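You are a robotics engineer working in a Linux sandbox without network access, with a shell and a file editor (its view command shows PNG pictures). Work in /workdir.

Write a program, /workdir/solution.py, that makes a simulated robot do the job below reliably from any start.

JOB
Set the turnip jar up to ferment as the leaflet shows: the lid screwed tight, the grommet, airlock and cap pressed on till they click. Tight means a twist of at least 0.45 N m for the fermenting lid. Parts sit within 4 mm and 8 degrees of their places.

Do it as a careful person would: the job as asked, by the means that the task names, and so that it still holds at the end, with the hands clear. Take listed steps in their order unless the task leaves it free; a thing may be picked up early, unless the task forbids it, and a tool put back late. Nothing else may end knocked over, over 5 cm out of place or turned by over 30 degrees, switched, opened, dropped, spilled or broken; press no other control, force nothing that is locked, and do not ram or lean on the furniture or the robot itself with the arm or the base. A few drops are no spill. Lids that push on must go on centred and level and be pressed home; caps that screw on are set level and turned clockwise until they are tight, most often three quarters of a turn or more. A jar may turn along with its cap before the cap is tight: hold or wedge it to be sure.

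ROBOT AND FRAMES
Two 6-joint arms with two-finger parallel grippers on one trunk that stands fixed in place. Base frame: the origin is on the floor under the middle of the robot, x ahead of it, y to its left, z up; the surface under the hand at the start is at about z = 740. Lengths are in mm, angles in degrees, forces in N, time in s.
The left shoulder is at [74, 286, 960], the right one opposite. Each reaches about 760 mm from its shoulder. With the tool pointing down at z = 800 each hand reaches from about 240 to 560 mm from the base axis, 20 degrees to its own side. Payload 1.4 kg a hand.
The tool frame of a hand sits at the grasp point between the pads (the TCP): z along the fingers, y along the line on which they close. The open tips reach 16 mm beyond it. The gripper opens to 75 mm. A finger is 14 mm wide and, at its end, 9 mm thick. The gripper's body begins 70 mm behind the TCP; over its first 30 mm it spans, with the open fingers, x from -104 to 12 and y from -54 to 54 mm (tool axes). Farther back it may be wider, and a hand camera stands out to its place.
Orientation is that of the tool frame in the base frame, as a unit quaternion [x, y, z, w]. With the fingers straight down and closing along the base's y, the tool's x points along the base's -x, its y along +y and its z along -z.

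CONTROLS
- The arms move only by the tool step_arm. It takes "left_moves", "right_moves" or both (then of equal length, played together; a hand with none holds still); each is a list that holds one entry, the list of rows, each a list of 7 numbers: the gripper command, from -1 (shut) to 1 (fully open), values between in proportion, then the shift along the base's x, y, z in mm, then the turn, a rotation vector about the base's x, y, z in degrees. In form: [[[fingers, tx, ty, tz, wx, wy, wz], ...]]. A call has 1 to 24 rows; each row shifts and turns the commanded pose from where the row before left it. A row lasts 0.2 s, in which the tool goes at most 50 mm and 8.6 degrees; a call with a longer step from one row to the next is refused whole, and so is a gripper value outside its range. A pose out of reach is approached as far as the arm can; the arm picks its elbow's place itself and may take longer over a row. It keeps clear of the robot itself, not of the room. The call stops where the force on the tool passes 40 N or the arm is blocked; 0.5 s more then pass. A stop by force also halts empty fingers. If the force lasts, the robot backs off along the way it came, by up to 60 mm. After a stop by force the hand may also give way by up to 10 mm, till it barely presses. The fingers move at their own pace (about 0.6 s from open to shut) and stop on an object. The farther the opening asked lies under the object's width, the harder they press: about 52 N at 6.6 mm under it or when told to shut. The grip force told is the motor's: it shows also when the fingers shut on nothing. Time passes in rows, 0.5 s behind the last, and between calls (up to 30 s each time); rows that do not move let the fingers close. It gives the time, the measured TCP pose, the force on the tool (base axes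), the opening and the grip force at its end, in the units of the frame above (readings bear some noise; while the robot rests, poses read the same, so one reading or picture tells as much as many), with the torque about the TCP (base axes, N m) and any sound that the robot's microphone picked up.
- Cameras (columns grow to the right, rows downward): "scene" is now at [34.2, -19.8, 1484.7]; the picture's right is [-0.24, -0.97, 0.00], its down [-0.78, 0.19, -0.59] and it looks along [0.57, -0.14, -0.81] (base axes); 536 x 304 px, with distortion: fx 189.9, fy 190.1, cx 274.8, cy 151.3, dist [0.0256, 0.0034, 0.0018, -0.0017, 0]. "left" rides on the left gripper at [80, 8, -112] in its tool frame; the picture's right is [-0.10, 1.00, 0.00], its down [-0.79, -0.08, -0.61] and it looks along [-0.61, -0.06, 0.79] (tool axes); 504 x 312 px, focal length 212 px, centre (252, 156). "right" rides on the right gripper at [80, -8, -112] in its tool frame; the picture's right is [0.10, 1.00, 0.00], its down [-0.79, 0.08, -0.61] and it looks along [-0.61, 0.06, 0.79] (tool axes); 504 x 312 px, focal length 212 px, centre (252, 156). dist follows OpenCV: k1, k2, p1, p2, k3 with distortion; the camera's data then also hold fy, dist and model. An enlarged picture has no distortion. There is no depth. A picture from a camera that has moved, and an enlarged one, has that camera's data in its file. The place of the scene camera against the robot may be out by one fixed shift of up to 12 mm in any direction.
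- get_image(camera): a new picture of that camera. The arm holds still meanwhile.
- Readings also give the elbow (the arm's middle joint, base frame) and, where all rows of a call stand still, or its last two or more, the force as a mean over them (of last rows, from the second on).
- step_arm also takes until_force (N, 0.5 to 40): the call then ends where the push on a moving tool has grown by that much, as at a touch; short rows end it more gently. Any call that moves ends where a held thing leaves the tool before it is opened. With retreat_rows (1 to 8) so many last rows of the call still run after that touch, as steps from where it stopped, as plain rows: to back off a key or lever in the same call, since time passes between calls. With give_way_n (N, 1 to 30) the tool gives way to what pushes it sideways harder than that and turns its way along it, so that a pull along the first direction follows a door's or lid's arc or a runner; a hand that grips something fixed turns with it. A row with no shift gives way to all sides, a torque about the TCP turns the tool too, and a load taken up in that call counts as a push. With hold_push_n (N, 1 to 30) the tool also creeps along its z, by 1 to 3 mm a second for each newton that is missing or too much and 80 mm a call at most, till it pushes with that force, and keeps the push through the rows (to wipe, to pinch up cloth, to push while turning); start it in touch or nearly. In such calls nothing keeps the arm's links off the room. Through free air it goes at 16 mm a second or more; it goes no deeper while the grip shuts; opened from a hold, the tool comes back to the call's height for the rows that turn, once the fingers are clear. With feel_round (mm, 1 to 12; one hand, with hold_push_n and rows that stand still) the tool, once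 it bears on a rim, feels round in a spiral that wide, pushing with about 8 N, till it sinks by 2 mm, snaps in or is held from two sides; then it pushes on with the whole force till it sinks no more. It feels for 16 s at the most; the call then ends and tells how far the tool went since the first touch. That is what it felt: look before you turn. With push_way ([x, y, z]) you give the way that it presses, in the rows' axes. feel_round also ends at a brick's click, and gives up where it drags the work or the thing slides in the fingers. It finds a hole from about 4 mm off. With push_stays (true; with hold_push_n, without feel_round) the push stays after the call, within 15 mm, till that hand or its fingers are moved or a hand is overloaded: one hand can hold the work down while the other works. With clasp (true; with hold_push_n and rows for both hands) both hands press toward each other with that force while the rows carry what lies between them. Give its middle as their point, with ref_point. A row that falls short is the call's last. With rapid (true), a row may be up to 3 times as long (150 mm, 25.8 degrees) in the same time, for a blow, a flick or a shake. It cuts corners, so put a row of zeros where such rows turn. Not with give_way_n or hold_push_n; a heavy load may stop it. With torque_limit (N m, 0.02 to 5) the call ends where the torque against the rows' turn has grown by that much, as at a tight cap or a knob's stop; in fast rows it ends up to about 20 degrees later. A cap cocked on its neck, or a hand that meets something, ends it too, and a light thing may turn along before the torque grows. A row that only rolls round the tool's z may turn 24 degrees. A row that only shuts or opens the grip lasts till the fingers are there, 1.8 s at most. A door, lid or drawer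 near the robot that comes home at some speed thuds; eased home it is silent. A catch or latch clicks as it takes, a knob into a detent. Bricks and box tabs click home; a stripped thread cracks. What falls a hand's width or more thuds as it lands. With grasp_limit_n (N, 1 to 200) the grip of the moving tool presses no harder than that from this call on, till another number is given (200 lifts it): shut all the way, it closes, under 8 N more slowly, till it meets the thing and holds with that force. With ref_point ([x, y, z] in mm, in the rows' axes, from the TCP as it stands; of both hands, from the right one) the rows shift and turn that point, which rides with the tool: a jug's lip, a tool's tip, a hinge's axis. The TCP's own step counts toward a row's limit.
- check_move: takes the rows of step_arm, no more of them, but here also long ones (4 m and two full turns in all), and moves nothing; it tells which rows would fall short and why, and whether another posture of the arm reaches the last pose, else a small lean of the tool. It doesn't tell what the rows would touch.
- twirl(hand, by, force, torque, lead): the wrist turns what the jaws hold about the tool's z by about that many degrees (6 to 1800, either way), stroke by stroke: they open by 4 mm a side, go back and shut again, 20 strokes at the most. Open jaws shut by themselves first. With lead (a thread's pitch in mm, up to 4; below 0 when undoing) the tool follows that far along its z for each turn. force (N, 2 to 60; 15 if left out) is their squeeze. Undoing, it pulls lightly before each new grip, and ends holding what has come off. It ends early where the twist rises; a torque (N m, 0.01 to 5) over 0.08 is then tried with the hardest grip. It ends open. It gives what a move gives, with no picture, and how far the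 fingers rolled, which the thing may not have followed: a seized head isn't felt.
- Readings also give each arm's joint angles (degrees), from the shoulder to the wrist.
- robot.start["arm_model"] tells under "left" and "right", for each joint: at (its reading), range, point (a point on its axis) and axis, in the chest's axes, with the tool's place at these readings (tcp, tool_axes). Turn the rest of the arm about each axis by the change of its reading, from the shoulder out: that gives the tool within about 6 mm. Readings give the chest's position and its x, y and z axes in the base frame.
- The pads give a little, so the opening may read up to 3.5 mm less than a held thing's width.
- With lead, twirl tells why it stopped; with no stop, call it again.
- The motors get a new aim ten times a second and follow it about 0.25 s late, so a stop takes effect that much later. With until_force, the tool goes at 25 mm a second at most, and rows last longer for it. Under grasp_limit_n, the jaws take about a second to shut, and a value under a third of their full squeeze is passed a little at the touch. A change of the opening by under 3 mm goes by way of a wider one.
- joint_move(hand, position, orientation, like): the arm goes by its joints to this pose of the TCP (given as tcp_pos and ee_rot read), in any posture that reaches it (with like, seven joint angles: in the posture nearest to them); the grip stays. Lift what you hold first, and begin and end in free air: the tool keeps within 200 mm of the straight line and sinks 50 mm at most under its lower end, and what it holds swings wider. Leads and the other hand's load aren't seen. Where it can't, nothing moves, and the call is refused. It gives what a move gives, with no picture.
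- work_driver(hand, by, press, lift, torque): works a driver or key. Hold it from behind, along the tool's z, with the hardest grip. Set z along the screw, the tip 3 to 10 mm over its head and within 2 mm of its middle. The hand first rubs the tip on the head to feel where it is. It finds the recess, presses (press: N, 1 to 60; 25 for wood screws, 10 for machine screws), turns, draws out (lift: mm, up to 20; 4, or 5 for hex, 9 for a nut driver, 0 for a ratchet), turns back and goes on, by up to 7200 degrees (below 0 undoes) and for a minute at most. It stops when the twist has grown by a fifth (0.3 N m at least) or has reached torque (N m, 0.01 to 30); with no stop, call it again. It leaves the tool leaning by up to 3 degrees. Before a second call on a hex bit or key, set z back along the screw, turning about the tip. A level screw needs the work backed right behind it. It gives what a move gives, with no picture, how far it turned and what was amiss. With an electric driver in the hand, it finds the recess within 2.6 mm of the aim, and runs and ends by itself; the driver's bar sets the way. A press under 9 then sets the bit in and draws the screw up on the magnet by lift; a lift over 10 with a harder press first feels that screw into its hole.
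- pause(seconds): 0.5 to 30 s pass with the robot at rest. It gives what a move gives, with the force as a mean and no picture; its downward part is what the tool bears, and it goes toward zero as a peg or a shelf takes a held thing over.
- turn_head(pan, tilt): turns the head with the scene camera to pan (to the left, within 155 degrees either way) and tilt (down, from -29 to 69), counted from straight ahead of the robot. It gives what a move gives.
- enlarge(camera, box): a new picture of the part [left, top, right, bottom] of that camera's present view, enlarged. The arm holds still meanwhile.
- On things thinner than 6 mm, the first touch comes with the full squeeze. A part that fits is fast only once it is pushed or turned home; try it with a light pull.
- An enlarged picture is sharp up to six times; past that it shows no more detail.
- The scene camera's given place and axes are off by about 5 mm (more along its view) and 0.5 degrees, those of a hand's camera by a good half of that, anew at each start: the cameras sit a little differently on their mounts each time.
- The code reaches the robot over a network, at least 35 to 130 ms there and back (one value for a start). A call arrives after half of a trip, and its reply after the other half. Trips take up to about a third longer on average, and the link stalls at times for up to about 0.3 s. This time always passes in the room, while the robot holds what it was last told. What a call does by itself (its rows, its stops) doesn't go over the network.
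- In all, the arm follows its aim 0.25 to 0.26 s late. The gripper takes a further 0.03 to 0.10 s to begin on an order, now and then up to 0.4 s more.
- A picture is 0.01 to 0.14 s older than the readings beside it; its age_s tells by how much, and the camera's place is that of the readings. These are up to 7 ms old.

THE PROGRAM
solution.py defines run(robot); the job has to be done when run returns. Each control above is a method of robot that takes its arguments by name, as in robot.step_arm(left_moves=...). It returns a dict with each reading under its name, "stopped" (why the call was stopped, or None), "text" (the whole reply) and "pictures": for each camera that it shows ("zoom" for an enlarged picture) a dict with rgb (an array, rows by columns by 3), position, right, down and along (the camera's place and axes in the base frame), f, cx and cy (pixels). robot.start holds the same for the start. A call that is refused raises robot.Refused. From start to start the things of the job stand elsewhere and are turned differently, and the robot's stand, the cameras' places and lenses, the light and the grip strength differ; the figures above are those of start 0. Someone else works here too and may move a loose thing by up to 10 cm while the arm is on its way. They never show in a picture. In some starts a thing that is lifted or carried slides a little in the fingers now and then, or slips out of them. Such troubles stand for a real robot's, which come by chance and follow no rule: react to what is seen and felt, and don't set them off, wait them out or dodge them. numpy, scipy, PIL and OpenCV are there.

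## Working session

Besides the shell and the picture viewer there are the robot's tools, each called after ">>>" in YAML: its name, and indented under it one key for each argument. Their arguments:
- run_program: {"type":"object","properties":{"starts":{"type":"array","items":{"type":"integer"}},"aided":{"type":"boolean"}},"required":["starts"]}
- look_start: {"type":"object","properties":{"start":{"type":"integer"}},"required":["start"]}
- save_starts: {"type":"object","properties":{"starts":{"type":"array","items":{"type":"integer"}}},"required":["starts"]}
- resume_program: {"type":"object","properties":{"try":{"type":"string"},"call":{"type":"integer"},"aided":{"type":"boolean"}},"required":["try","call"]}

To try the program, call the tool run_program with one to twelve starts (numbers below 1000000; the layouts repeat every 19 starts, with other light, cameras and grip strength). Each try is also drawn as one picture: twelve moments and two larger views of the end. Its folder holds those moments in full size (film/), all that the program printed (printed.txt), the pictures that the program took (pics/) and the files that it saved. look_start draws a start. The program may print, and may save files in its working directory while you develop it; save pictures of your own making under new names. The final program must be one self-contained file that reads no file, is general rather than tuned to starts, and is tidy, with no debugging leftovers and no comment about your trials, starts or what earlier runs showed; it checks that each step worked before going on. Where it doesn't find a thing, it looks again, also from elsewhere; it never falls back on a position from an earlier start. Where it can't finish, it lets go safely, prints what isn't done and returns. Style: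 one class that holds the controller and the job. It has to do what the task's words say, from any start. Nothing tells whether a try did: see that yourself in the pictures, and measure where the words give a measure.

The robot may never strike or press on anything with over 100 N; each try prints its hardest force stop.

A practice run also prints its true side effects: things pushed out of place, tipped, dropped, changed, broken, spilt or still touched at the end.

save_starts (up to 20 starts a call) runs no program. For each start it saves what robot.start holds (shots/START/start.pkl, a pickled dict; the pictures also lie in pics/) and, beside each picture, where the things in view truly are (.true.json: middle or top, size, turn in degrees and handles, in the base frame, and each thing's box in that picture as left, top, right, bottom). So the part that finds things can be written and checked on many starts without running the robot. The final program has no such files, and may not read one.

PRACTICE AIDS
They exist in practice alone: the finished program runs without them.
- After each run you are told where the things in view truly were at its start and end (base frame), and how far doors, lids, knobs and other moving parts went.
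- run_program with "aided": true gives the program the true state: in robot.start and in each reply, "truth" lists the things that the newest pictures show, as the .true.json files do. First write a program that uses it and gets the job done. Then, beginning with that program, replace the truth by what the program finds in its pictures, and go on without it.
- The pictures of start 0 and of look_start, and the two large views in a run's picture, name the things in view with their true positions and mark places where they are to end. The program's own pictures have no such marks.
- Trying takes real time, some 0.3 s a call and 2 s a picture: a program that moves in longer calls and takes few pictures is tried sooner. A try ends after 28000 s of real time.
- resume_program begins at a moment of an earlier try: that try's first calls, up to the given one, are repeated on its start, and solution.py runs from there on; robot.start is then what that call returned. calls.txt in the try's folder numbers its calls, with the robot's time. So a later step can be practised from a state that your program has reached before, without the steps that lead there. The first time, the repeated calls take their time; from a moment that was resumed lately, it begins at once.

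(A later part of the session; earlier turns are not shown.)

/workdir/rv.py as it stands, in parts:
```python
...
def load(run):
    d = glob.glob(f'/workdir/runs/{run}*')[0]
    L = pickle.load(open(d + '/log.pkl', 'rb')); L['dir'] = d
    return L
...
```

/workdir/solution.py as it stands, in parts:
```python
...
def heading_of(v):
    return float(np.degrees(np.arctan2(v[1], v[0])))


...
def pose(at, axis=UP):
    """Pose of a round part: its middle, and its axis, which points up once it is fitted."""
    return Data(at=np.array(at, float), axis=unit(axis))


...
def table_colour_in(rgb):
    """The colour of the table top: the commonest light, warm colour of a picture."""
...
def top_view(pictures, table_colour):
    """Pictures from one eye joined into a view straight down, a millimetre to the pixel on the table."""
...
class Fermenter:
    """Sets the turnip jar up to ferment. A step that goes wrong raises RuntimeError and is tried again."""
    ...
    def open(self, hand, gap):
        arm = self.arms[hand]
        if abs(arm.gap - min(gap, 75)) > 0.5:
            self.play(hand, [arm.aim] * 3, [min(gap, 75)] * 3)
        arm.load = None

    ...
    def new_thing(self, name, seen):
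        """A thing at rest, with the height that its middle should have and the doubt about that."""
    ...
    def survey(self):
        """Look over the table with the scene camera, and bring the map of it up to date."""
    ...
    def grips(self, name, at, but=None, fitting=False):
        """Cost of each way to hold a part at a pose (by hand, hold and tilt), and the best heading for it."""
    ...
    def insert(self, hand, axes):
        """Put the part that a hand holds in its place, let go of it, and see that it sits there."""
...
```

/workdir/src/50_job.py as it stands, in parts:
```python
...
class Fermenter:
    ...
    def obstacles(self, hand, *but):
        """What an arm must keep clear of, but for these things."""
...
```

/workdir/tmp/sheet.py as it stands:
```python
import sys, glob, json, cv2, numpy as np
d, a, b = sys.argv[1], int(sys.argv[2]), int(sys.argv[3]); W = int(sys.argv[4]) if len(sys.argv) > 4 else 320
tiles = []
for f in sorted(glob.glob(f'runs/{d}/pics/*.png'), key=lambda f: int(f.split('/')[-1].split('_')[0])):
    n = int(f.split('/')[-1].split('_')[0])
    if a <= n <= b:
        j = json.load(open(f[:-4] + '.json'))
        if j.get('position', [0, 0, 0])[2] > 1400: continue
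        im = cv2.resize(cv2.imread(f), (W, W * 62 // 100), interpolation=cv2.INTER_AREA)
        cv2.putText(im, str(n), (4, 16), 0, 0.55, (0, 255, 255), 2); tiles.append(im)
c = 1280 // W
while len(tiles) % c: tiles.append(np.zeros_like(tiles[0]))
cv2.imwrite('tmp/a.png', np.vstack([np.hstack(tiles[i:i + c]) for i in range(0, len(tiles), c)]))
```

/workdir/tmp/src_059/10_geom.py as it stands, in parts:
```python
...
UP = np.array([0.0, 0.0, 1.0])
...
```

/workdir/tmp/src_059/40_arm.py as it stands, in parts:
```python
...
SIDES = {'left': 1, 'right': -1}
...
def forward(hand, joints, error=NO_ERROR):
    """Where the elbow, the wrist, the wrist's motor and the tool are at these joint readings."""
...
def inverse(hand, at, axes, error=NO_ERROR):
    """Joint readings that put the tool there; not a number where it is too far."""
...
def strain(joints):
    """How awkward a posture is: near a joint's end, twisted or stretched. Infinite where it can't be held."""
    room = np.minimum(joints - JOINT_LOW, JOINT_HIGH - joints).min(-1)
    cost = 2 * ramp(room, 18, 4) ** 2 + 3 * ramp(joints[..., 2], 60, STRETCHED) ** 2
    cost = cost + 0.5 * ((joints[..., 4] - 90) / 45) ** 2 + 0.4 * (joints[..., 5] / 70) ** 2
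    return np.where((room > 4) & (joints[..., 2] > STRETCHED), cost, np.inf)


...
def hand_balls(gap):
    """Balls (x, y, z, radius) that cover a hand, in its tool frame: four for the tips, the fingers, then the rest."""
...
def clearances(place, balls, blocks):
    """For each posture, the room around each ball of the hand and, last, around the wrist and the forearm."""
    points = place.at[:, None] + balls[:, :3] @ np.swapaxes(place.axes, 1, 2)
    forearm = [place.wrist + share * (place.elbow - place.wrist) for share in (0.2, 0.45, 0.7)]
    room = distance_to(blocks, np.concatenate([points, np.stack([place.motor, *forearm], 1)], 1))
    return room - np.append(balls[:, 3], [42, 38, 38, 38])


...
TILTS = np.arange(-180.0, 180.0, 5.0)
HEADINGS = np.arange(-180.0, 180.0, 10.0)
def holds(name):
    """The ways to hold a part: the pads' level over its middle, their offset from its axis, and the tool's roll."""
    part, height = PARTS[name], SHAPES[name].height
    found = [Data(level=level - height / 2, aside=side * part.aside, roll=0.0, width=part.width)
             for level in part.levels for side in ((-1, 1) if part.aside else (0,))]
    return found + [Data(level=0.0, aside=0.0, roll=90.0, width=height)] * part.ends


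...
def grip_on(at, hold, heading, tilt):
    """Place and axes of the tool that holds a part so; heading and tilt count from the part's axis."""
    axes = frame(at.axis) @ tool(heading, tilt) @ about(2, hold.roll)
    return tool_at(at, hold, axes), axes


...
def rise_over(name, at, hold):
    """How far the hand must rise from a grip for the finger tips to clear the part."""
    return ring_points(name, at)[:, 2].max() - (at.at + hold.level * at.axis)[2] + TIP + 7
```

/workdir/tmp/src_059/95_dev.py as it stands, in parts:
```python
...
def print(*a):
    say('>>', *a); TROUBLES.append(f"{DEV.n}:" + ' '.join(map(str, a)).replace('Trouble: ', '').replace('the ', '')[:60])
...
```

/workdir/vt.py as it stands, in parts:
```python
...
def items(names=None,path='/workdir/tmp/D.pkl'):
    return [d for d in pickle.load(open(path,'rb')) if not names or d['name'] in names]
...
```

```bash
cd /workdir && sed -n 1,231p src/32_survey.py | grep -n "def find_part" -A48; sed -n 476,497p src/50_job.py; awk '{printf "%s:%s ", $1,substr($4,1,3)} END {print ""}' runs/060_start230/calls.txt
```

```text
195:def find_part(name, view, allowed, ground, others):
196-    """The places where a picture of the table shows a part, the likeliest first."""
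197-    height = SHAPES[name].height / 2
198-    spots = patches(name, view, allowed)[:4]
199-    if name == 'lid':
200-        spots = [on_plane(view, view.size * share, TABLE + height + 4) for share in itertools.product(
201-            (0.2, 0.4, 0.6, 0.8), (0.35, 0.7))]
202-        spots = sorted((search(name, pose(spot), view, 150.0)[0] for spot in spots), key=lambda place: -place.score)
203-        spots = [spot.at for spot in spots[:4]]
204-    found = []
205-    for spot in spots:
206-        guesses = resting_guesses(name, view.eye, spot, float(ground(spot)))
207-        place = best_fit(name, guesses, view, others, height=6.0, favour=0.12 if name == 'cup' else 0.05, enough=0.85)
208-        if place.merit > 0.07 and sample(allowed, project(view, place.at)[None])[0] > 0.5:
209-            if all(norm(place.at - other.at) > SHAPES[name].radius for other in found):
210-                found.append(place)
211-    return sorted(found, key=lambda place: -place.merit)
212-
213-
214-def closed_end_of(name, part, view):
215-    """The way that the closed end of the bell or the cap points, if the picture shows one of its ends well enough.
216-
217-    An open end is darker inside than on its rim, and that of the cap is shaded unevenly too.
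218-    """
219-    end = part.axis * np.sign((view.eye - part.at) @ part.axis)
220-    middle = part.at + SHAPES[name].height / 2 * end
221-    if angle(view.eye - middle, end) > (58 if name == 'bell' else 78):
222-        return None
223-    radii = (2.5, 5.0, 7.0, 9.7) if name == 'bell' else (6.0, 10.0, 12.5, 14.5, 16.5, 19.6)
224-    rings = np.array(radii)[:, None, None] * [level(heading) for heading in range(0, 360, 15)]
225-    rgb = sample(view.rgb, project(view, middle + rings @ frame(end).T))
226-    if name == 'bell':
227-        inside, rim = np.percentile(rgb[:-1], 25, axis=(0, 1)), np.median(rgb[-1], axis=0)
228-        return -end if (inside < rim * [0.38, 0.53, 0.64]).any() else end
229-    red, spots = np.log(rgb[..., 0] + 0.05), (rings[:-1] + UP).reshape(-1, 3)
230-    uneven = np.std(red[:-1].ravel() - spots @ np.linalg.lstsq(spots, red[:-1].ravel(), rcond=None)[0])
231-    return -end if uneven > 0.14 and np.percentile(red[-1] - red[-2], 75) > 0.12 else end
        cost, hand, posture = min(options, key=lambda option: option[0], default=(np.inf, None, None))
        if cost > 20:
            raise RuntimeError('no hand can look there')
        if OTHER[hand] in hands:
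            self.park(OTHER[hand])
        self.travel(hand, posture)
        return hand

    def seek(self, names):
        """Look for missing parts of these kinds with the hand cameras: behind the jar first, then everywhere."""
        behind = self.jar.at + 105 * unit((self.jar.at - self.cameras['scene'].home) * [1, 1, 0])
        spots = [(*behind[:2], side, 90) for side in (-1, 1)]
        spots += [(x, y, 0, 130) for y in (-110, 110, -320, 320, -500, 500) for x in (self.edge + 110, 590)]
        for x, y, side, reach in spots:
            wanted, spot = [name for name in self.missing() if name in names], np.array([x, y, TABLE + 15])
            if not wanted:
                return
            try:
                hand = self.vantage(spot, lambda sight: 6 * (1 + sight[:, 2]) + 2 * side * sight[:, 1], (230.0, 290.0))
            except RuntimeError:
                continue
            view = self.look(hand, np.array([spot + reach * level(heading) for heading in range(0, 360, 45)]))
1:tur 2:ste 3:ste 4:get 5:enl 6:enl 7:enl 8:enl 9:enl 10:enl 11:enl 12:enl 13:ste 14:get 15:ste 16:enl 17:ste 18:enl 19:get 20:ste 21:ste 22:enl 23:enl 24:ste 25:ste 26:ste 27:ste 28:ste 29:get 30:ste 31:enl 32:ste 33:enl 34:get 35:ste 36:ste 37:enl 38:enl 39:enl 40:ste 41:ste 42:ste 43:ste 44:enl 45:enl 46:enl 47:enl 48:enl 49:enl 50:enl 51:enl 52:ste 53:enl 54:ste 55:enl 56:enl 57:ste 58:enl 59:ste 60:ste 61:ste 62:enl 63:ste 64:ste 65:ste 66:ste 67:enl 68:ste 69:enl 70:ste 71:ste 72:enl 73:enl 74:ste 75:ste 76:ste 77:ste 78:ste 79:ste 80:ste 81:ste 82:ste 83:enl 84:ste 85:ste 86:enl 87:enl 88:ste 89:enl 90:ste 91:ste 92:ste 93:enl 94:ste 95:ste 96:ste 97:ste 98:enl 99:ste 100:enl 101:ste 102:ste 103:enl 104:enl 105:ste 106:ste 107:ste 108:ste 109:ste 110:ste 111:ste 112:ste 113:enl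 114:ste 115:ste 116:enl 117:enl 118:ste 119:enl 120:ste 121:ste 122:ste 123:enl 124:enl 125:enl 126:enl 127:enl 128:enl 129:enl 130:enl 131:enl 132:enl 133:enl 134:enl 135:enl 136:enl 137:enl 138:enl 139:enl 140:enl 141:enl 142:enl 143:enl 144:enl 145:enl 146:enl 147:enl 148:enl 149:enl 150:enl 151:enl 152:enl 153:enl 154:enl 155:enl 156:enl 157:enl 158:enl 159:enl 160:enl 161:enl 162:enl 163:enl 164:enl 165:enl 166:enl 167:enl 168:enl 169:enl 170:enl 171:enl 172:enl 173:enl 174:enl 175:enl 176:enl 177:enl 178:enl 
```

```bash
cd /workdir && cat > tmp/off230.py <<'EOF'
import sys, json, pickle, numpy as np, cv2
sys.path.insert(0, '.')
import solution as S
from solution import *
from PIL import Image
np.set_printoptions(precision=1, suppress=True, linewidth=200)
d = 'runs/060_start230/pics/'
def pic(n, kind='zoom'):
    j = json.load(open(f'{d}{n:03d}_{kind}.json')); j = {k: (np.array(v) if isinstance(v, list) else v) for k, v in j.items()}
    j['rgb'] = np.array(Image.open(f'{d}{n:03d}_{kind}.png').convert('RGB')); return j
st = pickle.load(open(sorted(__import__('glob').glob('shots/*/start.pkl'))[0], 'rb'))
class R:
    start = st
b = Fermenter(R)
for a in b.arms.values(): a.parked = True
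colour = table_colour_in(pic(5, 'scene')['rgb'])
b.cameras['scene'].colour = colour; b.cameras['scene'].home = pic(5, 'scene')['position']
for first in (6, 52, 152, 200):
    top = top_view([pic(n) for n in range(first, first + 8)], colour)
    b.overview = lambda areas: top
    b.survey()
    print(first, 'jar', b.jar.at, b.handle, b.handle_seen, 'leaflet', b.leaflet.at, heading_of(b.leaflet.axes[:, 0]), [(x.at, round(heading_of(x.axes[:, 0]))) for x in b.boards])
    for t in b.things:
        if t.name == 'weight':
            g = b.grips('weight', t, t)
            print('   ', t.name, t.at, t.axis, g.cost.min())
t = b.new_thing('weight', pose(np.array([584., -22, 747])))
b.things = [x for x in b.things if x.name != 'weight']
for dx in (-10, -5, 0, 5, 10):
    t = b.new_thing('weight', pose(np.array([584. + dx, -22, 747])))
    g = b.grips('weight', t, t); print(dx, g.cost.min((1, 2)), np.isfinite(g.all).sum())
cv2.imwrite('tmp/a.png', cv2.resize(np.hstack([pic(n)['rgb'][..., ::-1] for n in (200, 206, 207)]), None, fx=0.7, fy=0.7))
EOF
time python tmp/off230.py; python tmp/sheet.py 060_start230 20 151 256 && cp tmp/a.png tmp/b.png
```

```text
6 jar [477.3  17.8 815. ] 98.0 True leaflet [674.  152.5 740. ] 1.0000000000000002 [(array([488.5, 286. , 740. ]), -1), (array([ 484., -196.,  740.]), 0)]
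    weight [337.7  74.6 753.7] [-0.  0.  1.] 0.0002929122844654355
52 jar [477.3  17.8 815. ] 98.0 True leaflet [674.  152.5 740. ] 0.5714285714285716 [(array([488.5, 286. , 740. ]), -1), (array([ 484., -196.,  740.]), 0)]
    weight [337.7  74.6 753.7] [-0.  0.  1.] 0.0002929122844654355Traceback (most recent call last):
  File "/workdir/tmp/off230.py", line 19, in <module>
    top = top_view([pic(n) for n in range(first, first + 8)], colour)
                    ~~~^^^
  File "/workdir/tmp/off230.py", line 9, in pic
    j = json.load(open(f'{d}{n:03d}_{kind}.json')); j = {k: (np.array(v) if isinstance(v, list) else v) for k, v in j.items()}
                  ~~~~^^^^^^^^^^^^^^^^^^^^^^^^^^^
FileNotFoundError: [Errno 2] No such file or directory: 'runs/060_start230/pics/158_zoom.json'

real	0m13.041s
user	0m12.947s
sys	0m0.560s
```

View /workdir/tmp/b.png

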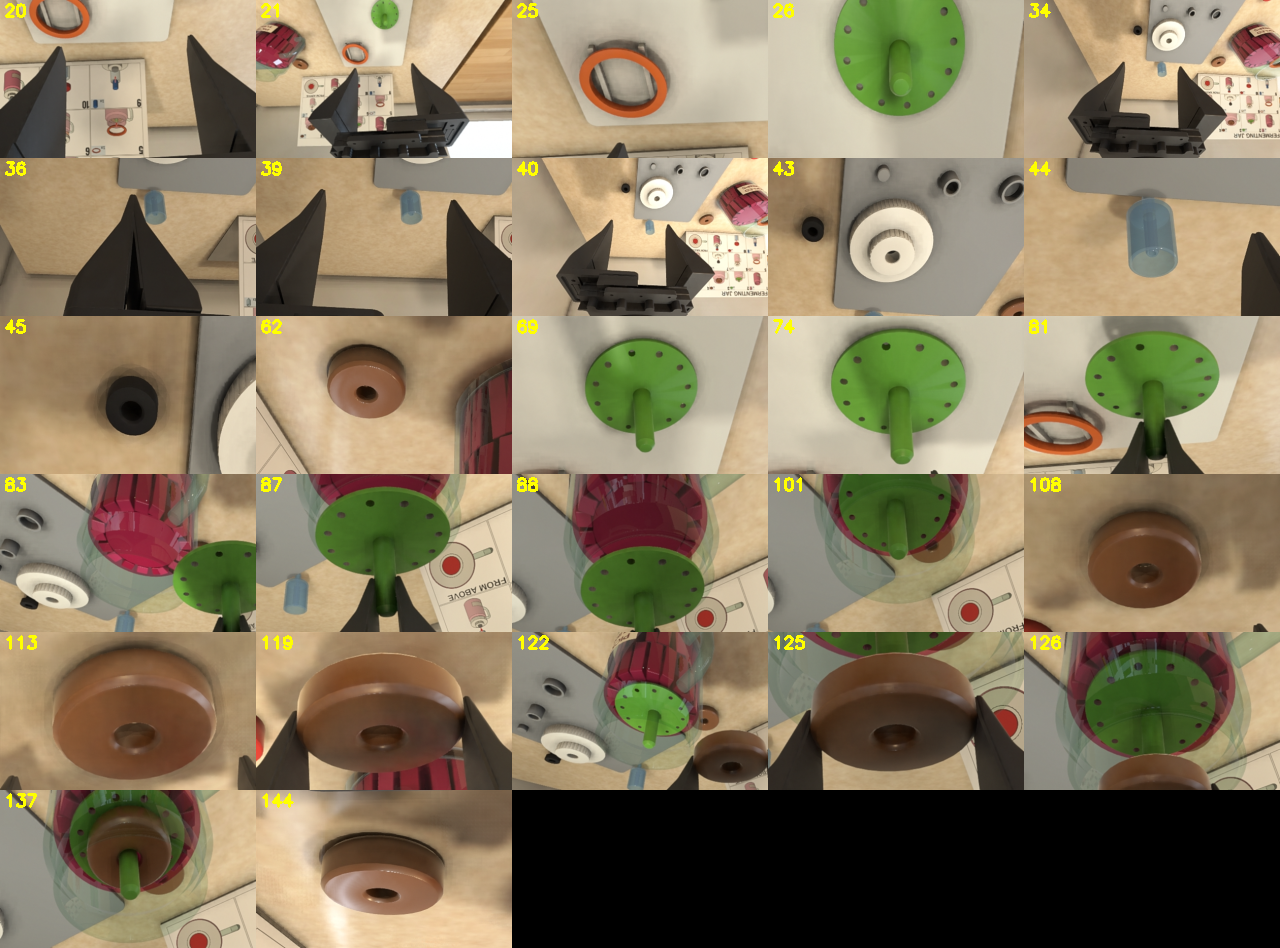

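```bash
cd /workdir && cat > tmp/off230b.py <<'EOF'
exec(open('tmp/off230.py').read().split("for first in")[0])
top = top_view([pic(n) for n in range(52, 60)], colour)
b.overview = lambda areas: top
b.survey()
b.jar = b.new_thing('jar', pose(np.array([469.5, 6.7, 815])))
for bd in b.boards: bd.at = bd.at + [-8, -10, 0]
b.leaflet.at = b.leaflet.at + [-8, -10, 0]
b.things = [x for x in b.things if x.name not in ('weight', 'follower')]
for t in b.things: t.at = t.at + [-5, -10, 0]
print([(t.name, t.at) for t in b.things])
for dx, dy in ((-10, 0), (-5, 0), (0, 0), (5, 0), (10, 0), (0, 5), (0, -5)):
    t = b.new_thing('weight', pose(np.array([584. + dx, -22 + dy, 747])))
    g = b.grips('weight', t, t); k = np.unravel_index(g.all.argmin(), g.all.shape)
    print(dx, dy, t.doubt, g.cost.min((1, 2)), np.isfinite(g.all).sum(), k[0], TILTS[k[2]], HEADINGS[k[3]])
t = b.new_thing('weight', pose(np.array([584., -22, 747])))
hold = holds('weight')[0]
tilts, headings = np.meshgrid(TILTS, HEADINGS, indexing='ij')
place, axes = grip_on(t, hold, headings, tilts)
for hand in SIDES:
    p = inverse(hand, place, axes); rise = rise_over('weight', t, hold) + 8; l = inverse(hand, place + rise * UP, axes)
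    ok = np.isfinite(strain(p) + strain(l)) & (axes[..., 2, 2] < -0.25)
    room = clearances(forward(hand, p[ok]), hand_balls(70), b.obstacles(hand, t))
    room[:, :4] = 2 * room[:, :4] + 13; room[:, 16:] -= 7; room[:, 35:38] += 4
    o = np.argsort(-room.min(1))[:10]
    for i in o: print(hand, tilts[ok][i], headings[ok][i], 'room %.1f' % room[i].min(), 'ball', room[i].argmin(), hand_balls(70)[room[i].argmin()], 'strain %.1f' % strain(p[ok][i]), p[ok][i])
print(json.load(open(d + '144_zoom.json')))
EOF
python tmp/off230b.py; sed -n 86,150p src/40_arm.py
```

```text
[('gasket', array([534.9, 218.5, 765.7])), ('lid', array([ 481.2, -261.6,  769.1])), ('grommet', array([ 474.6, -358. ,  751.1])), ('cup', array([ 621.9, -262.5,  768.1])), ('bell', array([ 339.8, -374.4,  750.9])), ('cap', array([346.9, -38.4, 745.4]))]
-10 0 0.7 [inf 4.7] 3 1 -30.0 -90.0
-5 0 0.7 [inf 5.3] 2 1 -30.0 -90.0
0 0 0.7 [inf 6.5] 9 1 -30.0 -90.0
5 0 0.7 [inf 3.3] 7 1 45.0 80.0
10 0 0.7 [inf 2.3] 12 1 45.0 70.0
0 5 0.7 [ inf 10.8] 4 1 45.0 80.0
0 -5 0.7 [inf  6.] 11 1 -30.0 -90.0
left 55.0 -90.0 room -12.2 ball 35 [  82.    0. -114.   22.] strain 2.5 [ 21.3  81.2  33.8  37.7  40.2 -55.8]
left 55.0 -80.0 room -14.7 ball 16 [ -5. -49. -64.  15.] strain 0.6 [ 22.2  70.6  57.3  14.8  46.1 -42.3]
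left 50.0 -80.0 room -15.1 ball 16 [ -5. -49. -64.  15.] strain 0.8 [ 23.3  72.4  50.3  24.   50.2 -44.3]
left 45.0 -80.0 room -15.2 ball 16 [ -5. -49. -64.  15.] strain 1.3 [ 24.5  75.7  40.9  33.8  54.3 -45.8]
left 35.0 -40.0 room -17.9 ball 28 [ -6. -38. -84.  19.] strain 0.2 [30.6 70.  50.2 25.2 84.6 -7.7]
left 30.0 -40.0 room -19.4 ball 35 [  82.    0. -114.   22.] strain 2.1 [30.8 79.  30.1 41.2 85.4 -7.9]
left 40.0 -70.0 room -19.7 ball 16 [ -5. -49. -64.  15.] strain 0.8 [ 26.6  73.2  44.6  30.8  63.8 -36. ]
left 35.0 -60.0 room -19.9 ball 28 [ -6. -38. -84.  19.] strain 1.0 [ 28.5  74.5  40.4  34.3  72.5 -26.7]
left 35.0 -50.0 room -20.7 ball 28 [ -6. -38. -84.  19.] strain 0.5 [ 29.5  71.5  46.9  28.3  78.4 -17. ]
left 45.0 -70.0 room -21.7 ball 16 [ -5. -49. -64.  15.] strain 0.4 [ 25.5  69.2  55.2  20.1  60.3 -34.7]
right -30.0 -90.0 room 6.0 ball 20 [-85. -47. -70.  13.] strain 4.7 [ 16.1  85.6  24.9  60.4  61.3 108.4]
right 40.0 80.0 room -0.9 ball 21 [-85.  47. -70.  13.] strain 1.1 [ 21.5  73.3  43.3  39.7  56.8 -51.4]
right 45.0 80.0 room -1.2 ball 21 [-85.  47. -70.  13.] strain 0.7 [ 20.2  70.3  51.7  31.3  52.3 -50.5]
right 35.0 80.0 room -1.9 ball 19 [-45.  48. -66.  14.] strain 2.4 [ 22.8  78.8  30.4  50.   61.2 -51.8]
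right 30.0 70.0 room -3.0 ball 17 [ -5.  49. -64.  15.] strain 2.3 [ 24.6  78.6  29.9  49.5  69.1 -41.3]
right 45.0 70.0 room -3.1 ball 19 [-45.  48. -66.  14.] strain 0.4 [ 21.2  64.8  63.9  17.9  57.9 -38.9]
right 35.0 70.0 room -3.3 ball 19 [-45.  48. -66.  14.] strain 0.7 [ 23.5  71.4  45.9  36.9  65.4 -40.8]
right 40.0 70.0 room -3.6 ball 19 [-45.  48. -66.  14.] strain 0.4 [ 22.4  67.4  56.   27.   61.6 -40. ]
right -35.0 -90.0 room -4.0 ball 20 [-85. -47. -70.  13.] strain 3.7 [ 15.   83.4  32.   54.3  56.4 108.1]
right 25.0 20.0 room -7.3 ball 30 [ -6.  38. -84.  19.] strain 1.9 [28.4 77.7 31.1 46.4 93.5  7.6]
{'position': [554.7, -193.7, 824.4], 'right': [-0.9884, 0.1389, -0.062], 'down': [-0.0485, 0.0985, 0.9939], 'along': [0.1442, 0.9854, -0.0906], 'f': 820.7, 'cx': 248.9, 'cy': 473.8, 'age_s': 0.03}

def hand_balls(gap):
    """Balls (x, y, z, radius) that cover a hand, in its tool frame: four for the tips, the fingers, then the rest."""
    finger = [(3, 4.5, 11.5, 4.5), (-3, 4.5, 11.5, 4.5), (2, 4, -3, 6), (-14, 3, -4, 5), (0, 7, -22, 8),
              (-24, 6, -23, 7), (-5, 13, -45, 13), (-36, 11, -47, 12), (-5, 14, -64, 15), (-45, 13, -66, 14),
              (-85, 12, -70, 13)]
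    balls = [(x, side * (gap / 2 + y), z, radius) for x, y, z, radius in finger for side in (-1, 1)]
    balls += [(x, y, -84, 19) for x in (-86, -46, -6) for y in (-38, 0, 38)]
    balls += [(-44, 0, z, 40) for z in (-122, -166, -205, -240)]
    return np.array(balls + [(82, 0, -114, 22), (50, 0, -128, 10), (20, 0, -140, 10)], float)


def block(at, half, axes=np.eye(3)):
    """An obstacle: a box with three half sizes, or a cylinder with its radius and half height."""
    return Data(at=np.array(at, float), half=np.array(half, float), axes=axes)


def blocks_of(name, at):
    """Cylinders that cover a part."""
    section, cuts = SHAPES[name].section, {'follower': [-20.0], 'lid': [2.0], 'jar': [54.0]}.get(name, [])
    heights = [section[:, 1].min(), *cuts, section[:, 1].max()]
    return [block(at.at + at.axis * (low + high) / 2, (section[section[:, 1] >= low, 0].max(), (high - low) / 2),
                  frame(at.axis)) for low, high in zip(heights, heights[1:])]


def arm_blocks(place):
    """Boxes that cover a hand with some room to spare, and cylinders that cover its motor and its forearm."""
    boxes = (((-20, 0, -28), (38, 45, 45)), ((-45, 0, -85), (69, 68, 28)), ((-44, 0, -170), (52, 52, 80)),
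             ((55, 0, -122), (58, 30, 32)))
    forearm = block((place.wrist + place.elbow) / 2, (48, 135), frame(place.elbow - place.wrist))
    return ([block(place.at + place.axes @ middle, half, place.axes) for middle, half in boxes]
            + [block(place.motor, (48, 48), place.axes), forearm])


def handle_block(jar, heading):
    return block(jar.at + 72 * level(heading) - 8 * UP, (25, 10, 39), about(2, heading))


def distance_to(blocks, points):
    least = np.full(points.shape[:-1], 500.0, np.float32)
    flat = points.reshape(-1, 3)
    low, high = flat.min(0), flat.max(0)
    for each in blocks:
        if norm(each.at - np.clip(each.at, low, high)) < norm(each.half) + 90:
            local = abs(np.float32(points - each.at) @ np.float32(each.axes))
            sizes = [local[..., 0], local[..., 1]] if len(each.half) == 3 else [np.hypot(local[..., 0], local[..., 1])]
            beyond = [size - half for size, half in zip([*sizes, local[..., 2]], np.float32(each.half))]
            outside = np.sqrt(sum(np.maximum(part, 0) ** 2 for part in beyond))
            least = np.minimum(least, outside + np.minimum(np.maximum.reduce(beyond), 0))
    return least


def clearances(place, balls, blocks):
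    """For each posture, the room around each ball of the hand and, last, around the wrist and the forearm."""
    points = place.at[:, None] + balls[:, :3] @ np.swapaxes(place.axes, 1, 2)
    forearm = [place.wrist + share * (place.elbow - place.wrist) for share in (0.2, 0.45, 0.7)]
    room = distance_to(blocks, np.concatenate([points, np.stack([place.motor, *forearm], 1)], 1))
    return room - np.append(balls[:, 3], [42, 38, 38, 38])


def lack_of(room):
    """The cost of having only so much room. The balls are a little larger than the hand."""
    return np.where(room > -5, 3 * ramp(room, 18, 2) ** 2 + 12 * ramp(room, 2, -5), np.inf)
```

```bash
cd /workdir; awk 'NR>520{printf "%s:%.1f%s ", $1,$2-p,(substr($4,1,3)=="ste"?"":"E")} {p=$2} END {print ""}' runs/060_start220/calls.txt; echo;  awk 'NR>540{printf "%s:%.1f%s ", $1,$2-p,(substr($4,1,3)=="ste"?"":"E")} {p=$2} END {print ""}' runs/060_start236/calls.txt; ls runs/060_start220/pics/*.png | tail -22 | sed 's/.*\///' | tr '\n' ' '; python tmp/sheet.py 060_start220 590 999 320 && cp tmp/a.png tmp/b.png; python tmp/sheet.py 060_start236 680 860 213
```

```text
521:0.1E 522:5.0 523:1.6 524:0.1E 525:0.1E 526:4.4 527:0.1E 528:4.6 529:0.1E 530:3.5 531:2.0 532:3.2 533:0.1E 534:3.7 535:2.8 536:2.0 537:3.1 538:0.1E 539:5.7 540:0.1E 541:3.6 542:3.4 543:0.1E 544:0.2E 545:3.3 546:0.1E 547:0.3E 548:3.5 549:1.2 550:1.2 551:1.1 552:1.3 553:1.2 554:1.1 555:1.2 556:1.2 557:2.4 558:1.2 559:1.4 560:4.0 561:0.1E 562:5.1 563:1.6 564:0.1E 565:0.1E 566:5.3 567:0.1E 568:3.6 569:1.8 570:3.4 571:0.1E 572:3.9 573:3.0 574:2.0 575:2.3 576:0.2E 577:5.0 578:0.2E 579:3.1 580:3.0 581:0.1E 582:0.3E 583:4.1 584:0.1E 585:3.1 586:1.3 587:1.2 588:1.1 589:1.2 590:1.2 591:2.4 592:1.2 593:1.4 594:2.4 595:0.1E 596:4.8 597:1.4 598:3.0 599:2.2 600:2.6 601:1.2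 602:2.8 603:2.4 604:2.6 605:1.2 606:2.8 607:2.4 608:2.5 609:1.2 610:3.0 611:1.9 612:2.6 613:1.2 614:2.8 615:2.0 616:2.6 617:1.2 618:2.8 619:2.4 620:2.6 621:1.2 622:3.0 623:2.0 624:2.6 625:1.2 626:2.8 627:2.2 628:2.6 629:1.2 630:3.8 631:1.1 632:1.2 633:1.2 634:1.2 635:1.2 636:1.2 637:1.2 638:2.4 639:1.0 640:1.0 641:1.0 642:1.0 643:1.0 644:1.0 645:1.1 646:1.0 647:1.0 648:1.0 649:1.2 650:3.2 651:0.1E 652:1.7 653:1.2 654:1.4 655:3.4 656:4.8 657:3.0 658:4.6 659:1.4 

541:1.1 542:1.2 543:1.1 544:1.2 545:2.4 546:0.9 547:1.0 548:0.9 549:1.0 550:0.9 551:1.2 552:3.0 553:0.0E 554:4.8 555:1.6 556:0.0E 557:0.1E 558:5.5 559:0.1E 560:5.7 561:0.0E 562:3.5 563:1.9 564:3.7 565:0.1E 566:3.4 567:2.9 568:2.0 569:2.4 570:0.0E 571:4.0 572:0.0E 573:3.9 574:3.1 575:0.0E 576:0.2E 577:4.0 578:1.1 579:1.2 580:1.2 581:1.2 582:1.2 583:1.1 584:1.2 585:2.3 586:1.2 587:1.3 588:3.4 589:0.0E 590:5.1 591:1.3 592:0.1E 593:0.0E 594:5.0 595:0.0E 596:3.5 597:2.2 598:3.5 599:0.1E 600:3.6 601:3.0 602:1.9 603:2.4 604:0.0E 605:4.6 606:0.0E 607:3.7 608:3.0 609:0.1E 610:0.2E 611:4.0 612:0.0E 613:3.2 614:1.1 615:1.2 616:1.1 617:1.2 618:1.1 619:1.2 620:1.2 621:1.1 622:1.2 623:1.1 624:1.2 625:1.2 626:1.1 627:2.4 628:1.1 629:1.4 630:2.3 631:0.1E 632:4.8 633:1.3 634:2.2 635:3.3 636:0.1E 637:6.1 638:2.0 639:1.3 640:2.8 641:0.3E 642:1.8 643:3.3 644:0.1E 645:5.5 646:2.0 647:1.3 648:2.6 649:0.0E 650:1.8 651:3.3 652:0.1E 653:5.8 654:0.9 655:2.0 656:1.3 657:2.8 658:0.1E 659:2.1 660:3.6 661:0.0E 662:6.2 663:2.0 664:1.4 665:2.5 666:0.1E 667:1.8 668:3.5 669:0.0E 670:6.4 671:0.7 672:2.0 673:1.4 674:2.5 675:0.1E 676:1.8 677:3.7 678:0.1E 679:5.7 680:2.0 681:1.3 682:2.8 683:1.1 684:1.2 685:4.2 686:4.5 687:0.1E 688:0.0E 689:0.1E 690:0.0E 691:0.1E 692:0.0E 693:0.1E 694:0.1E 695:6.8 696:0.1E 697:0.2E 698:1.4 699:4.0 700:4.3 701:0.1E 702:0.0E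 703:0.1E 704:0.0E 705:0.1E 706:0.0E 707:0.1E 708:0.0E 709:6.6 710:0.0E 711:0.3E 712:1.4 713:4.1 714:4.4 715:0.1E 716:0.0E 717:0.1E 718:0.1E 719:0.0E 720:0.1E 721:0.0E 722:0.1E 723:6.6 724:0.0E 725:0.2E 726:1.4 727:4.2 728:4.4 729:0.1E 730:0.0E 731:0.1E 732:0.0E 733:0.1E 734:0.0E 735:0.1E 736:0.0E 737:6.6 738:0.0E 739:0.2E 740:1.4 741:4.1 742:4.4 743:0.0E 744:0.1E 745:0.0E 746:0.1E 747:0.0E 748:0.1E 749:0.0E 750:0.1E 751:6.5 752:0.0E 753:0.2E 754:1.4 755:4.2 756:4.3 757:0.1E 758:0.0E 759:0.1E 760:0.0E 761:0.1E 762:0.0E 763:0.1E 764:0.0E 765:6.4 766:0.1E 767:0.2E 768:1.4 769:4.2 770:4.3 771:0.1E 772:0.0E 773:0.1E 774:0.0E 775:0.1E 776:0.0E 777:0.1E 778:0.0E 779:6.5 780:0.0E 781:0.2E 782:1.4 783:4.2 784:1.2 785:2.8 786:4.4 
577_zoom.png 579_zoom.png 582_zoom.png 586_zoom.png 591_zoom.png 593_zoom.png 596_zoom.png 597_zoom.png 599_zoom.png 600_zoom.png 615_zoom.png 618_zoom.png 619_zoom.png 621_zoom.png 625_zoom.png 630_zoom.png 632_zoom.png 635_zoom.png 636_zoom.png 638_zoom.png 650_zoom.png 707_zoom.png 
```

View /workdir/tmp/b.png

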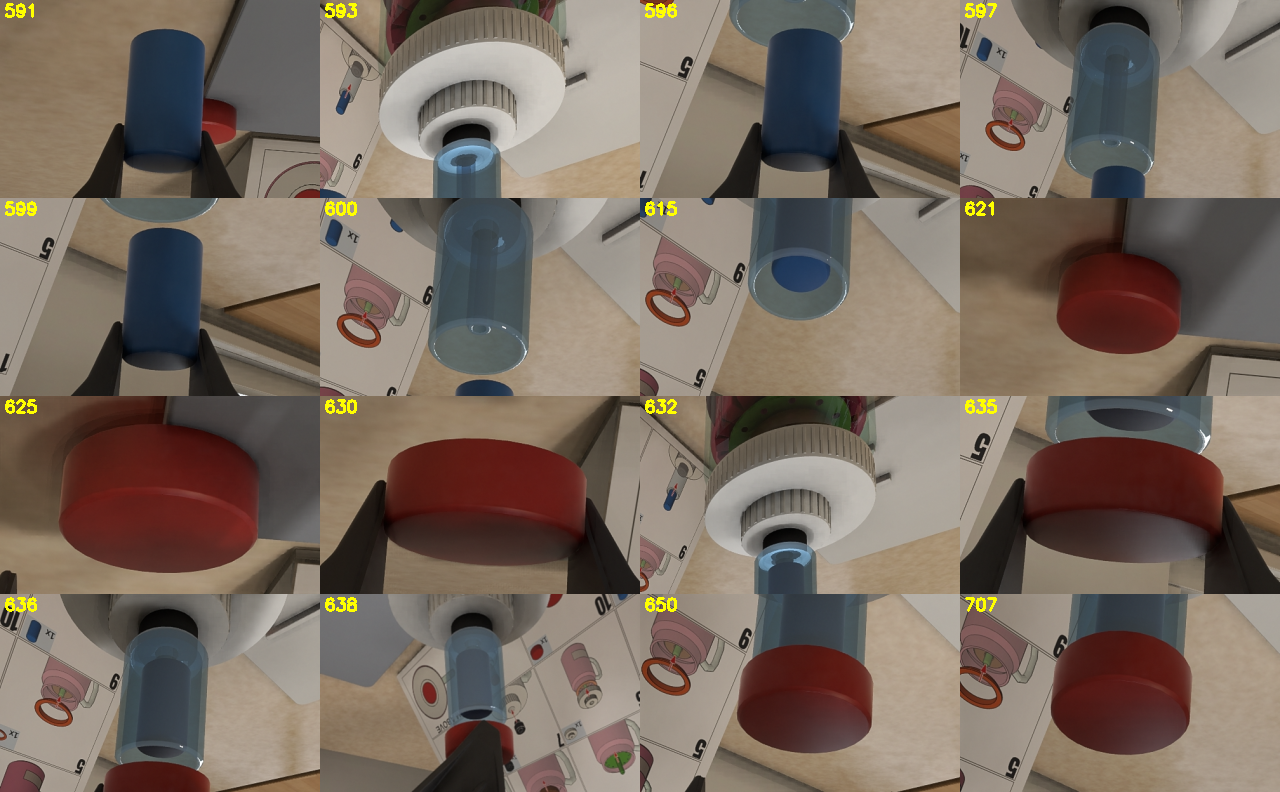

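View /workdir/tmp/a.png

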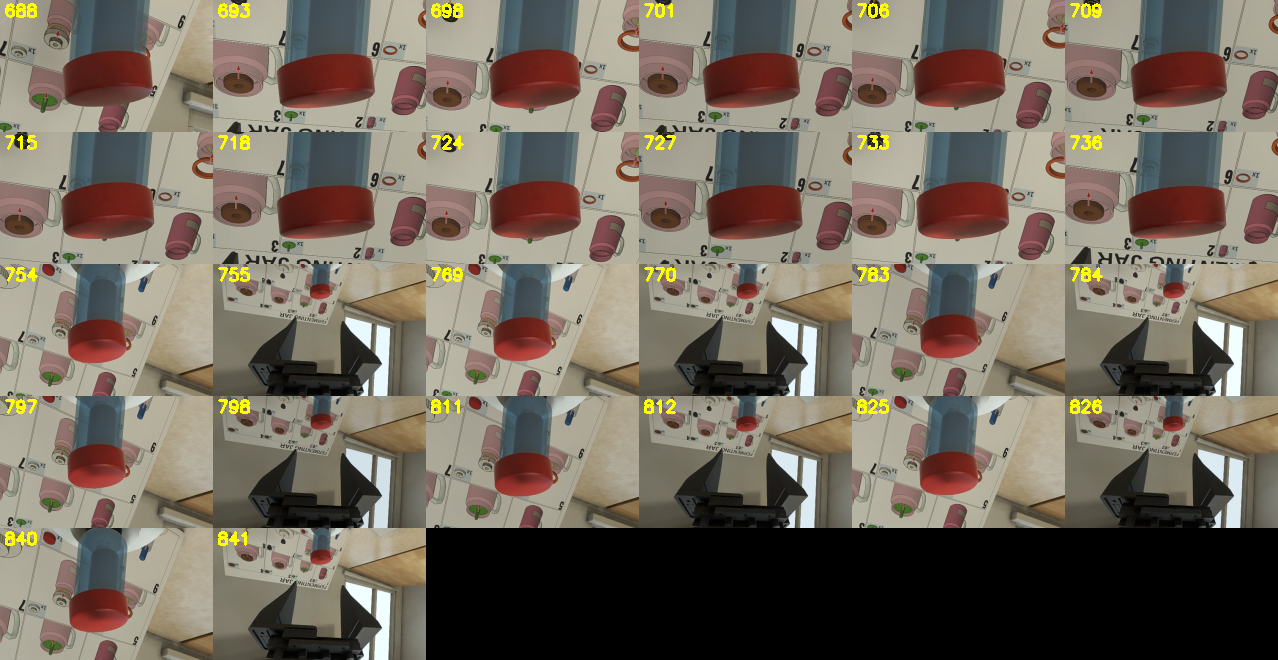

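```bash
cd /workdir && cat > tmp/pops.py <<'EOF'
import glob, pickle, re, numpy as np, os
for d in sorted(glob.glob('runs/0[45]*')):
    if not os.path.exists(d + '/log.pkl') or int(d[5:8]) < 47: continue
    txt = open(d + '/dev.txt').read().splitlines()
    out = []
    for i, l in enumerate(txt):
        if 'HEARD' in l and ('snap' in l or 'pop' in l or 'click' in l):
            step = [x for x in txt[:i] if '--- step' in x]
            name = step[-1].split()[4] if step else '?'
            n = int(l[1:l.index(']')])
            prev = [x for x in txt[:i] if 'slide' in x or 'sight_cap' in x]
            pn = int(prev[-1][1:prev[-1].index(']')]) if prev else 0
            kind = 'tips' if prev and 'tips' in prev[-1] else 'tap' if prev and 'sight_cap' in prev[-1] else 'held'
            if name == 'cap' or 'pop' in l: out.append(f"{name} {kind}+{n - pn} {'POP' if 'pop' in l else ''}{'snap' if 'snap' in l else ''} {l[l.rindex('['):]}")
    if out: print(d[5:], ' | '.join(out))
EOF
python tmp/pops.py
```

```text
047_start63 cap held+5 POP [-4.3, -4.2, 3.0] | cap tips+6 snap [2.0, -2.2, 1.3]
049_start63 cap held+1 POP [-2.9, -1.6, 1.7]
050_start63 cap tips+5 snap [0.9, -1.6, -0.8]
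051_start63 cap tips+5 snap [1.1, -1.2, 0.1]
052_start76 cap held+1 POP [1.4, 0.2, 0.6] | cap tap+3 snap [1.7, 0.9, 0.7]
052_start84 cup tips+85 POP [-0.5, 0.7, -1.0] | cap tips+8 snap [-0.1, 1.2, 7.6]
052_start94 cap tap+11 snap [-1.6, -1.3, -1.6]
053_start63 cap tips+11 POP [-1.1, -1.5, 10.6]
054_start63 cap tap+46 snap [-0.7, -0.9, -1.0]
055_start95 cap tap+4 snap [0.3, 0.3, -0.4]
056_start103 bell tips+32 POP [1.9, 0.4, 3.2] | cap held+23 snap [-0.2, 0.6, 0.2]
056_start104 cap tap+21 snap [0.3, -0.2, -0.6]
056_start109 cap tap+3 snap [0.5, 1.4, 0.3]
056_start99 cap tap+5 snap [1.2, 0.9, 0.9]
```

```bash
cd /workdir && cat > tmp/taps.py <<'EOF'
import glob
for d in sorted(glob.glob('runs/05[89]*') + glob.glob('runs/060*')):
    rows = [l.split() for l in open(d + '/calls.txt')]
    e = [i for i, r in enumerate(rows) if r[3] == 'enlarge']
    t = [float(r[1]) for r in rows]
    a, b = e[-2], e[-1]
    s = int(d.split('start')[1])
    print(d[5:], 'L%d' % (s % 19), b - a - 1, ' '.join('%.1f' % (t[i] - t[i - 1]) for i in range(a + 1, b))[-90:], '| before', e[-2] - e[-3] - 1)
EOF
python tmp/taps.py; for s in 8 27 46 65 84 103; do ls -d runs/*_start$s 2>/dev/null; done | tr '\n' ' '; ls runs/056_start103/state* runs/052_start84/state* | tr '\n' ' '; grep -n "hold\b\|handle\|POP\|pop\|calib\|survey" runs/056_start103/dev.txt | cut -c1-220 | head -30
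```

```text
058_start200 L10 7 3.0 1.4 3.4 1.8 2.6 1.2 3.3 | before 12
058_start201 L11 6 3.9 1.4 3.2 2.1 1.2 3.3 | before 12
058_start202 L12 7 3.5 1.7 3.2 1.9 2.6 1.3 3.6 | before 11
058_start203 L13 6 3.2 1.4 3.2 1.8 1.2 3.4 | before 10
058_start204 L14 18 3.4 1.5 3.0 2.2 2.6 1.2 2.9 2.2 2.6 1.2 3.0 2.2 2.5 1.2 3.0 1.8 1.2 3.7 | before 4
058_start205 L15 6 3.0 1.6 3.3 2.0 1.2 3.0 | before 14
058_start206 L16 23 .9 1.6 2.8 2.6 2.6 1.1 3.0 1.8 2.6 1.1 2.8 2.8 2.6 1.2 2.8 2.1 2.6 1.2 2.8 2.1 2.6 1.2 3.4 | before 11
058_start207 L17 1 3.1 | before 2
059_start208 L18 31 .7 1.3 3.1 1.8 2.6 1.3 2.8 2.4 2.7 1.2 3.1 2.2 2.6 1.3 2.8 2.4 2.7 1.2 3.1 2.0 2.7 1.2 3.4 | before 9
059_start209 L0 11 3.9 1.4 3.2 2.1 2.6 1.2 3.1 2.2 2.9 1.2 3.2 | before 13
059_start210 L1 6 4.1 1.4 3.6 1.9 1.2 3.4 | before 16
059_start211 L2 7 3.0 1.3 3.0 1.9 2.6 1.1 3.6 | before 9
059_start212 L3 6 4.6 1.5 3.2 1.9 1.2 3.5 | before 10
059_start213 L4 7 3.8 1.5 3.3 2.0 2.8 1.2 3.3 | before 4
059_start214 L5 6 3.8 1.4 3.4 2.2 1.2 3.2 | before 11
059_start215 L6 6 2.8 1.4 3.1 2.0 1.2 3.4 | before 10
059_start216 L7 13 3.0 1.4 3.0 1.8 2.6 1.5 2.5 3.0 2.7 1.2 3.0 1.2 3.8 | before 12
059_start217 L8 11 3.8 1.2 1.2 1.2 1.2 1.2 1.2 2.4 1.2 1.4 2.8 | before 1
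059_start218 L9 26 .4 2.5 1.2 2.8 2.6 2.7 1.3 2.8 1.8 2.6 1.1 2.7 2.4 2.5 1.2 3.0 2.4 2.5 1.2 3.0 2.2 1.1 3.4 | before 4
059_start219 L10 7 2.9 1.4 3.1 1.8 2.6 1.1 3.6 | before 11
060_start220 L11 55 .6 1.2 3.8 1.1 1.2 1.2 1.2 1.2 1.2 1.2 2.4 1.0 1.0 1.0 1.0 1.0 1.0 1.1 1.0 1.0 1.0 1.2 3.2 | before 10
060_start221 L12 11 2.9 1.4 3.6 2.1 2.6 1.2 2.9 2.6 2.6 1.3 3.2 | before 17
060_start222 L13 5 3.1 1.4 3.6 1.2 3.5 | before 9
060_start223 L14 6 4.0 1.4 3.1 2.0 1.2 3.8 | before 16
060_start224 L15 6 3.0 1.4 3.2 2.0 1.2 3.1 | before 13
060_start225 L16 6 3.7 1.4 3.2 1.9 1.2 3.5 | before 9
060_start226 L17 5 4.2 1.6 3.2 1.2 2.7 | before 4
060_start227 L18 6 3.4 1.4 3.2 2.0 1.2 3.1 | before 11
060_start228 L0 5 3.9 1.5 3.2 1.2 3.7 | before 23
060_start229 L1 10 4.0 1.6 3.0 2.2 2.5 1.2 2.8 2.5 1.2 3.4 | before 10
060_start230 L2 0  | before 0
060_start236 L8 0  | before 1
runs/008_start8 runs/035_start8 runs/036_start46 runs/037_start46 runs/038_start46 runs/045_start65 runs/052_start84 runs/055_start103 runs/056_start103 runs/057_start103 runs/052_start84/state_000.pkl runs/052_start84/state_057.pkl runs/052_start84/state_094.pkl runs/052_start84/state_123.pkl runs/052_start84/state_137.pkl runs/052_start84/state_174.pkl runs/052_start84/state_199.pkl runs/052_start84/state_220.pkl runs/052_start84/state_257.pkl runs/052_start84/state_296.pkl runs/052_start84/state_337.pkl runs/052_start84/state_368.pkl runs/052_start84/state_493.pkl runs/052_start84/state_524.pkl runs/052_start84/state_583.pkl runs/052_start84/state_625.pkl runs/052_start84/state_640.pkl runs/052_start84/state_698.pkl runs/052_start84/state_739.pkl runs/056_start103/state_000.pkl runs/056_start103/state_059.pkl runs/056_start103/state_090.pkl runs/056_start103/state_103.pkl runs/056_start103/state_110.pkl runs/056_start103/state_152.pkl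 runs/056_start103/state_165.pkl runs/056_start103/state_194.pkl runs/056_start103/state_248.pkl runs/056_start103/state_285.pkl runs/056_start103/state_315.pkl runs/056_start103/state_444.pkl runs/056_start103/state_475.pkl runs/056_start103/state_521.pkl runs/056_start103/state_575.pkl runs/056_start103/state_599.pkl runs/056_start103/state_613.pkl runs/056_start103/state_629.pkl runs/056_start103/state_671.pkl 2:[12] survey fol wei wei gas lid gro cup bel cap jar [612.9   4.8 815. ] 180 True
3:[29] calib left [-0.2 -0.1  0.1  1.4  2.  -0.2  1.5 -9.8  0.4] [-3.7  0.5 -1. ] [ 4.2 14.6 12.  12.1  9.2  9. ] 15
4:[50] calib right [-0.  -0.1  0.2  1.   0.3 -1.7  3.1 -1.9  0.8] [-0.2 -1.  -0.3] [ 5.1 15.7 13.7 12.8  9.3  8.2] 23
5:[59] survey fol wei wei gas lid gro cup bel cap jar [614.8  12.3 815.1] 180 True
24:[100] survey wei wei gas lid gro cup bel cap jar [620.4  12.6 817.9] 180 True
33:[119] survey wei wei gas lid gro cup bel cap jar [616.6  14.4 814.7] 182 True
52:[162] survey wei gas lid gro cup bel cap jar [617.   14.4 815.8] 182 True
175:[454] survey gro cup bel cap jar [605.6   7.1 814.8] 153 True
176:[454] hold {'cost': 2.1, 'hand': 'left', 'by': 0.0, 'aslant': 0.0, 'tilt': 60.0}
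177:[459] handle gap 11.9 [('jar', 815.0, -24.0), ('lid', 895.0, -53.0)]
232:[600] HEARD pop, pop [1.9, 0.4, 3.2]
233:[609] survey cap jar [604.6   6.4 814. ] 151 True
239:[622] survey cap jar [604.5   8.4 814. ] 152 True
```

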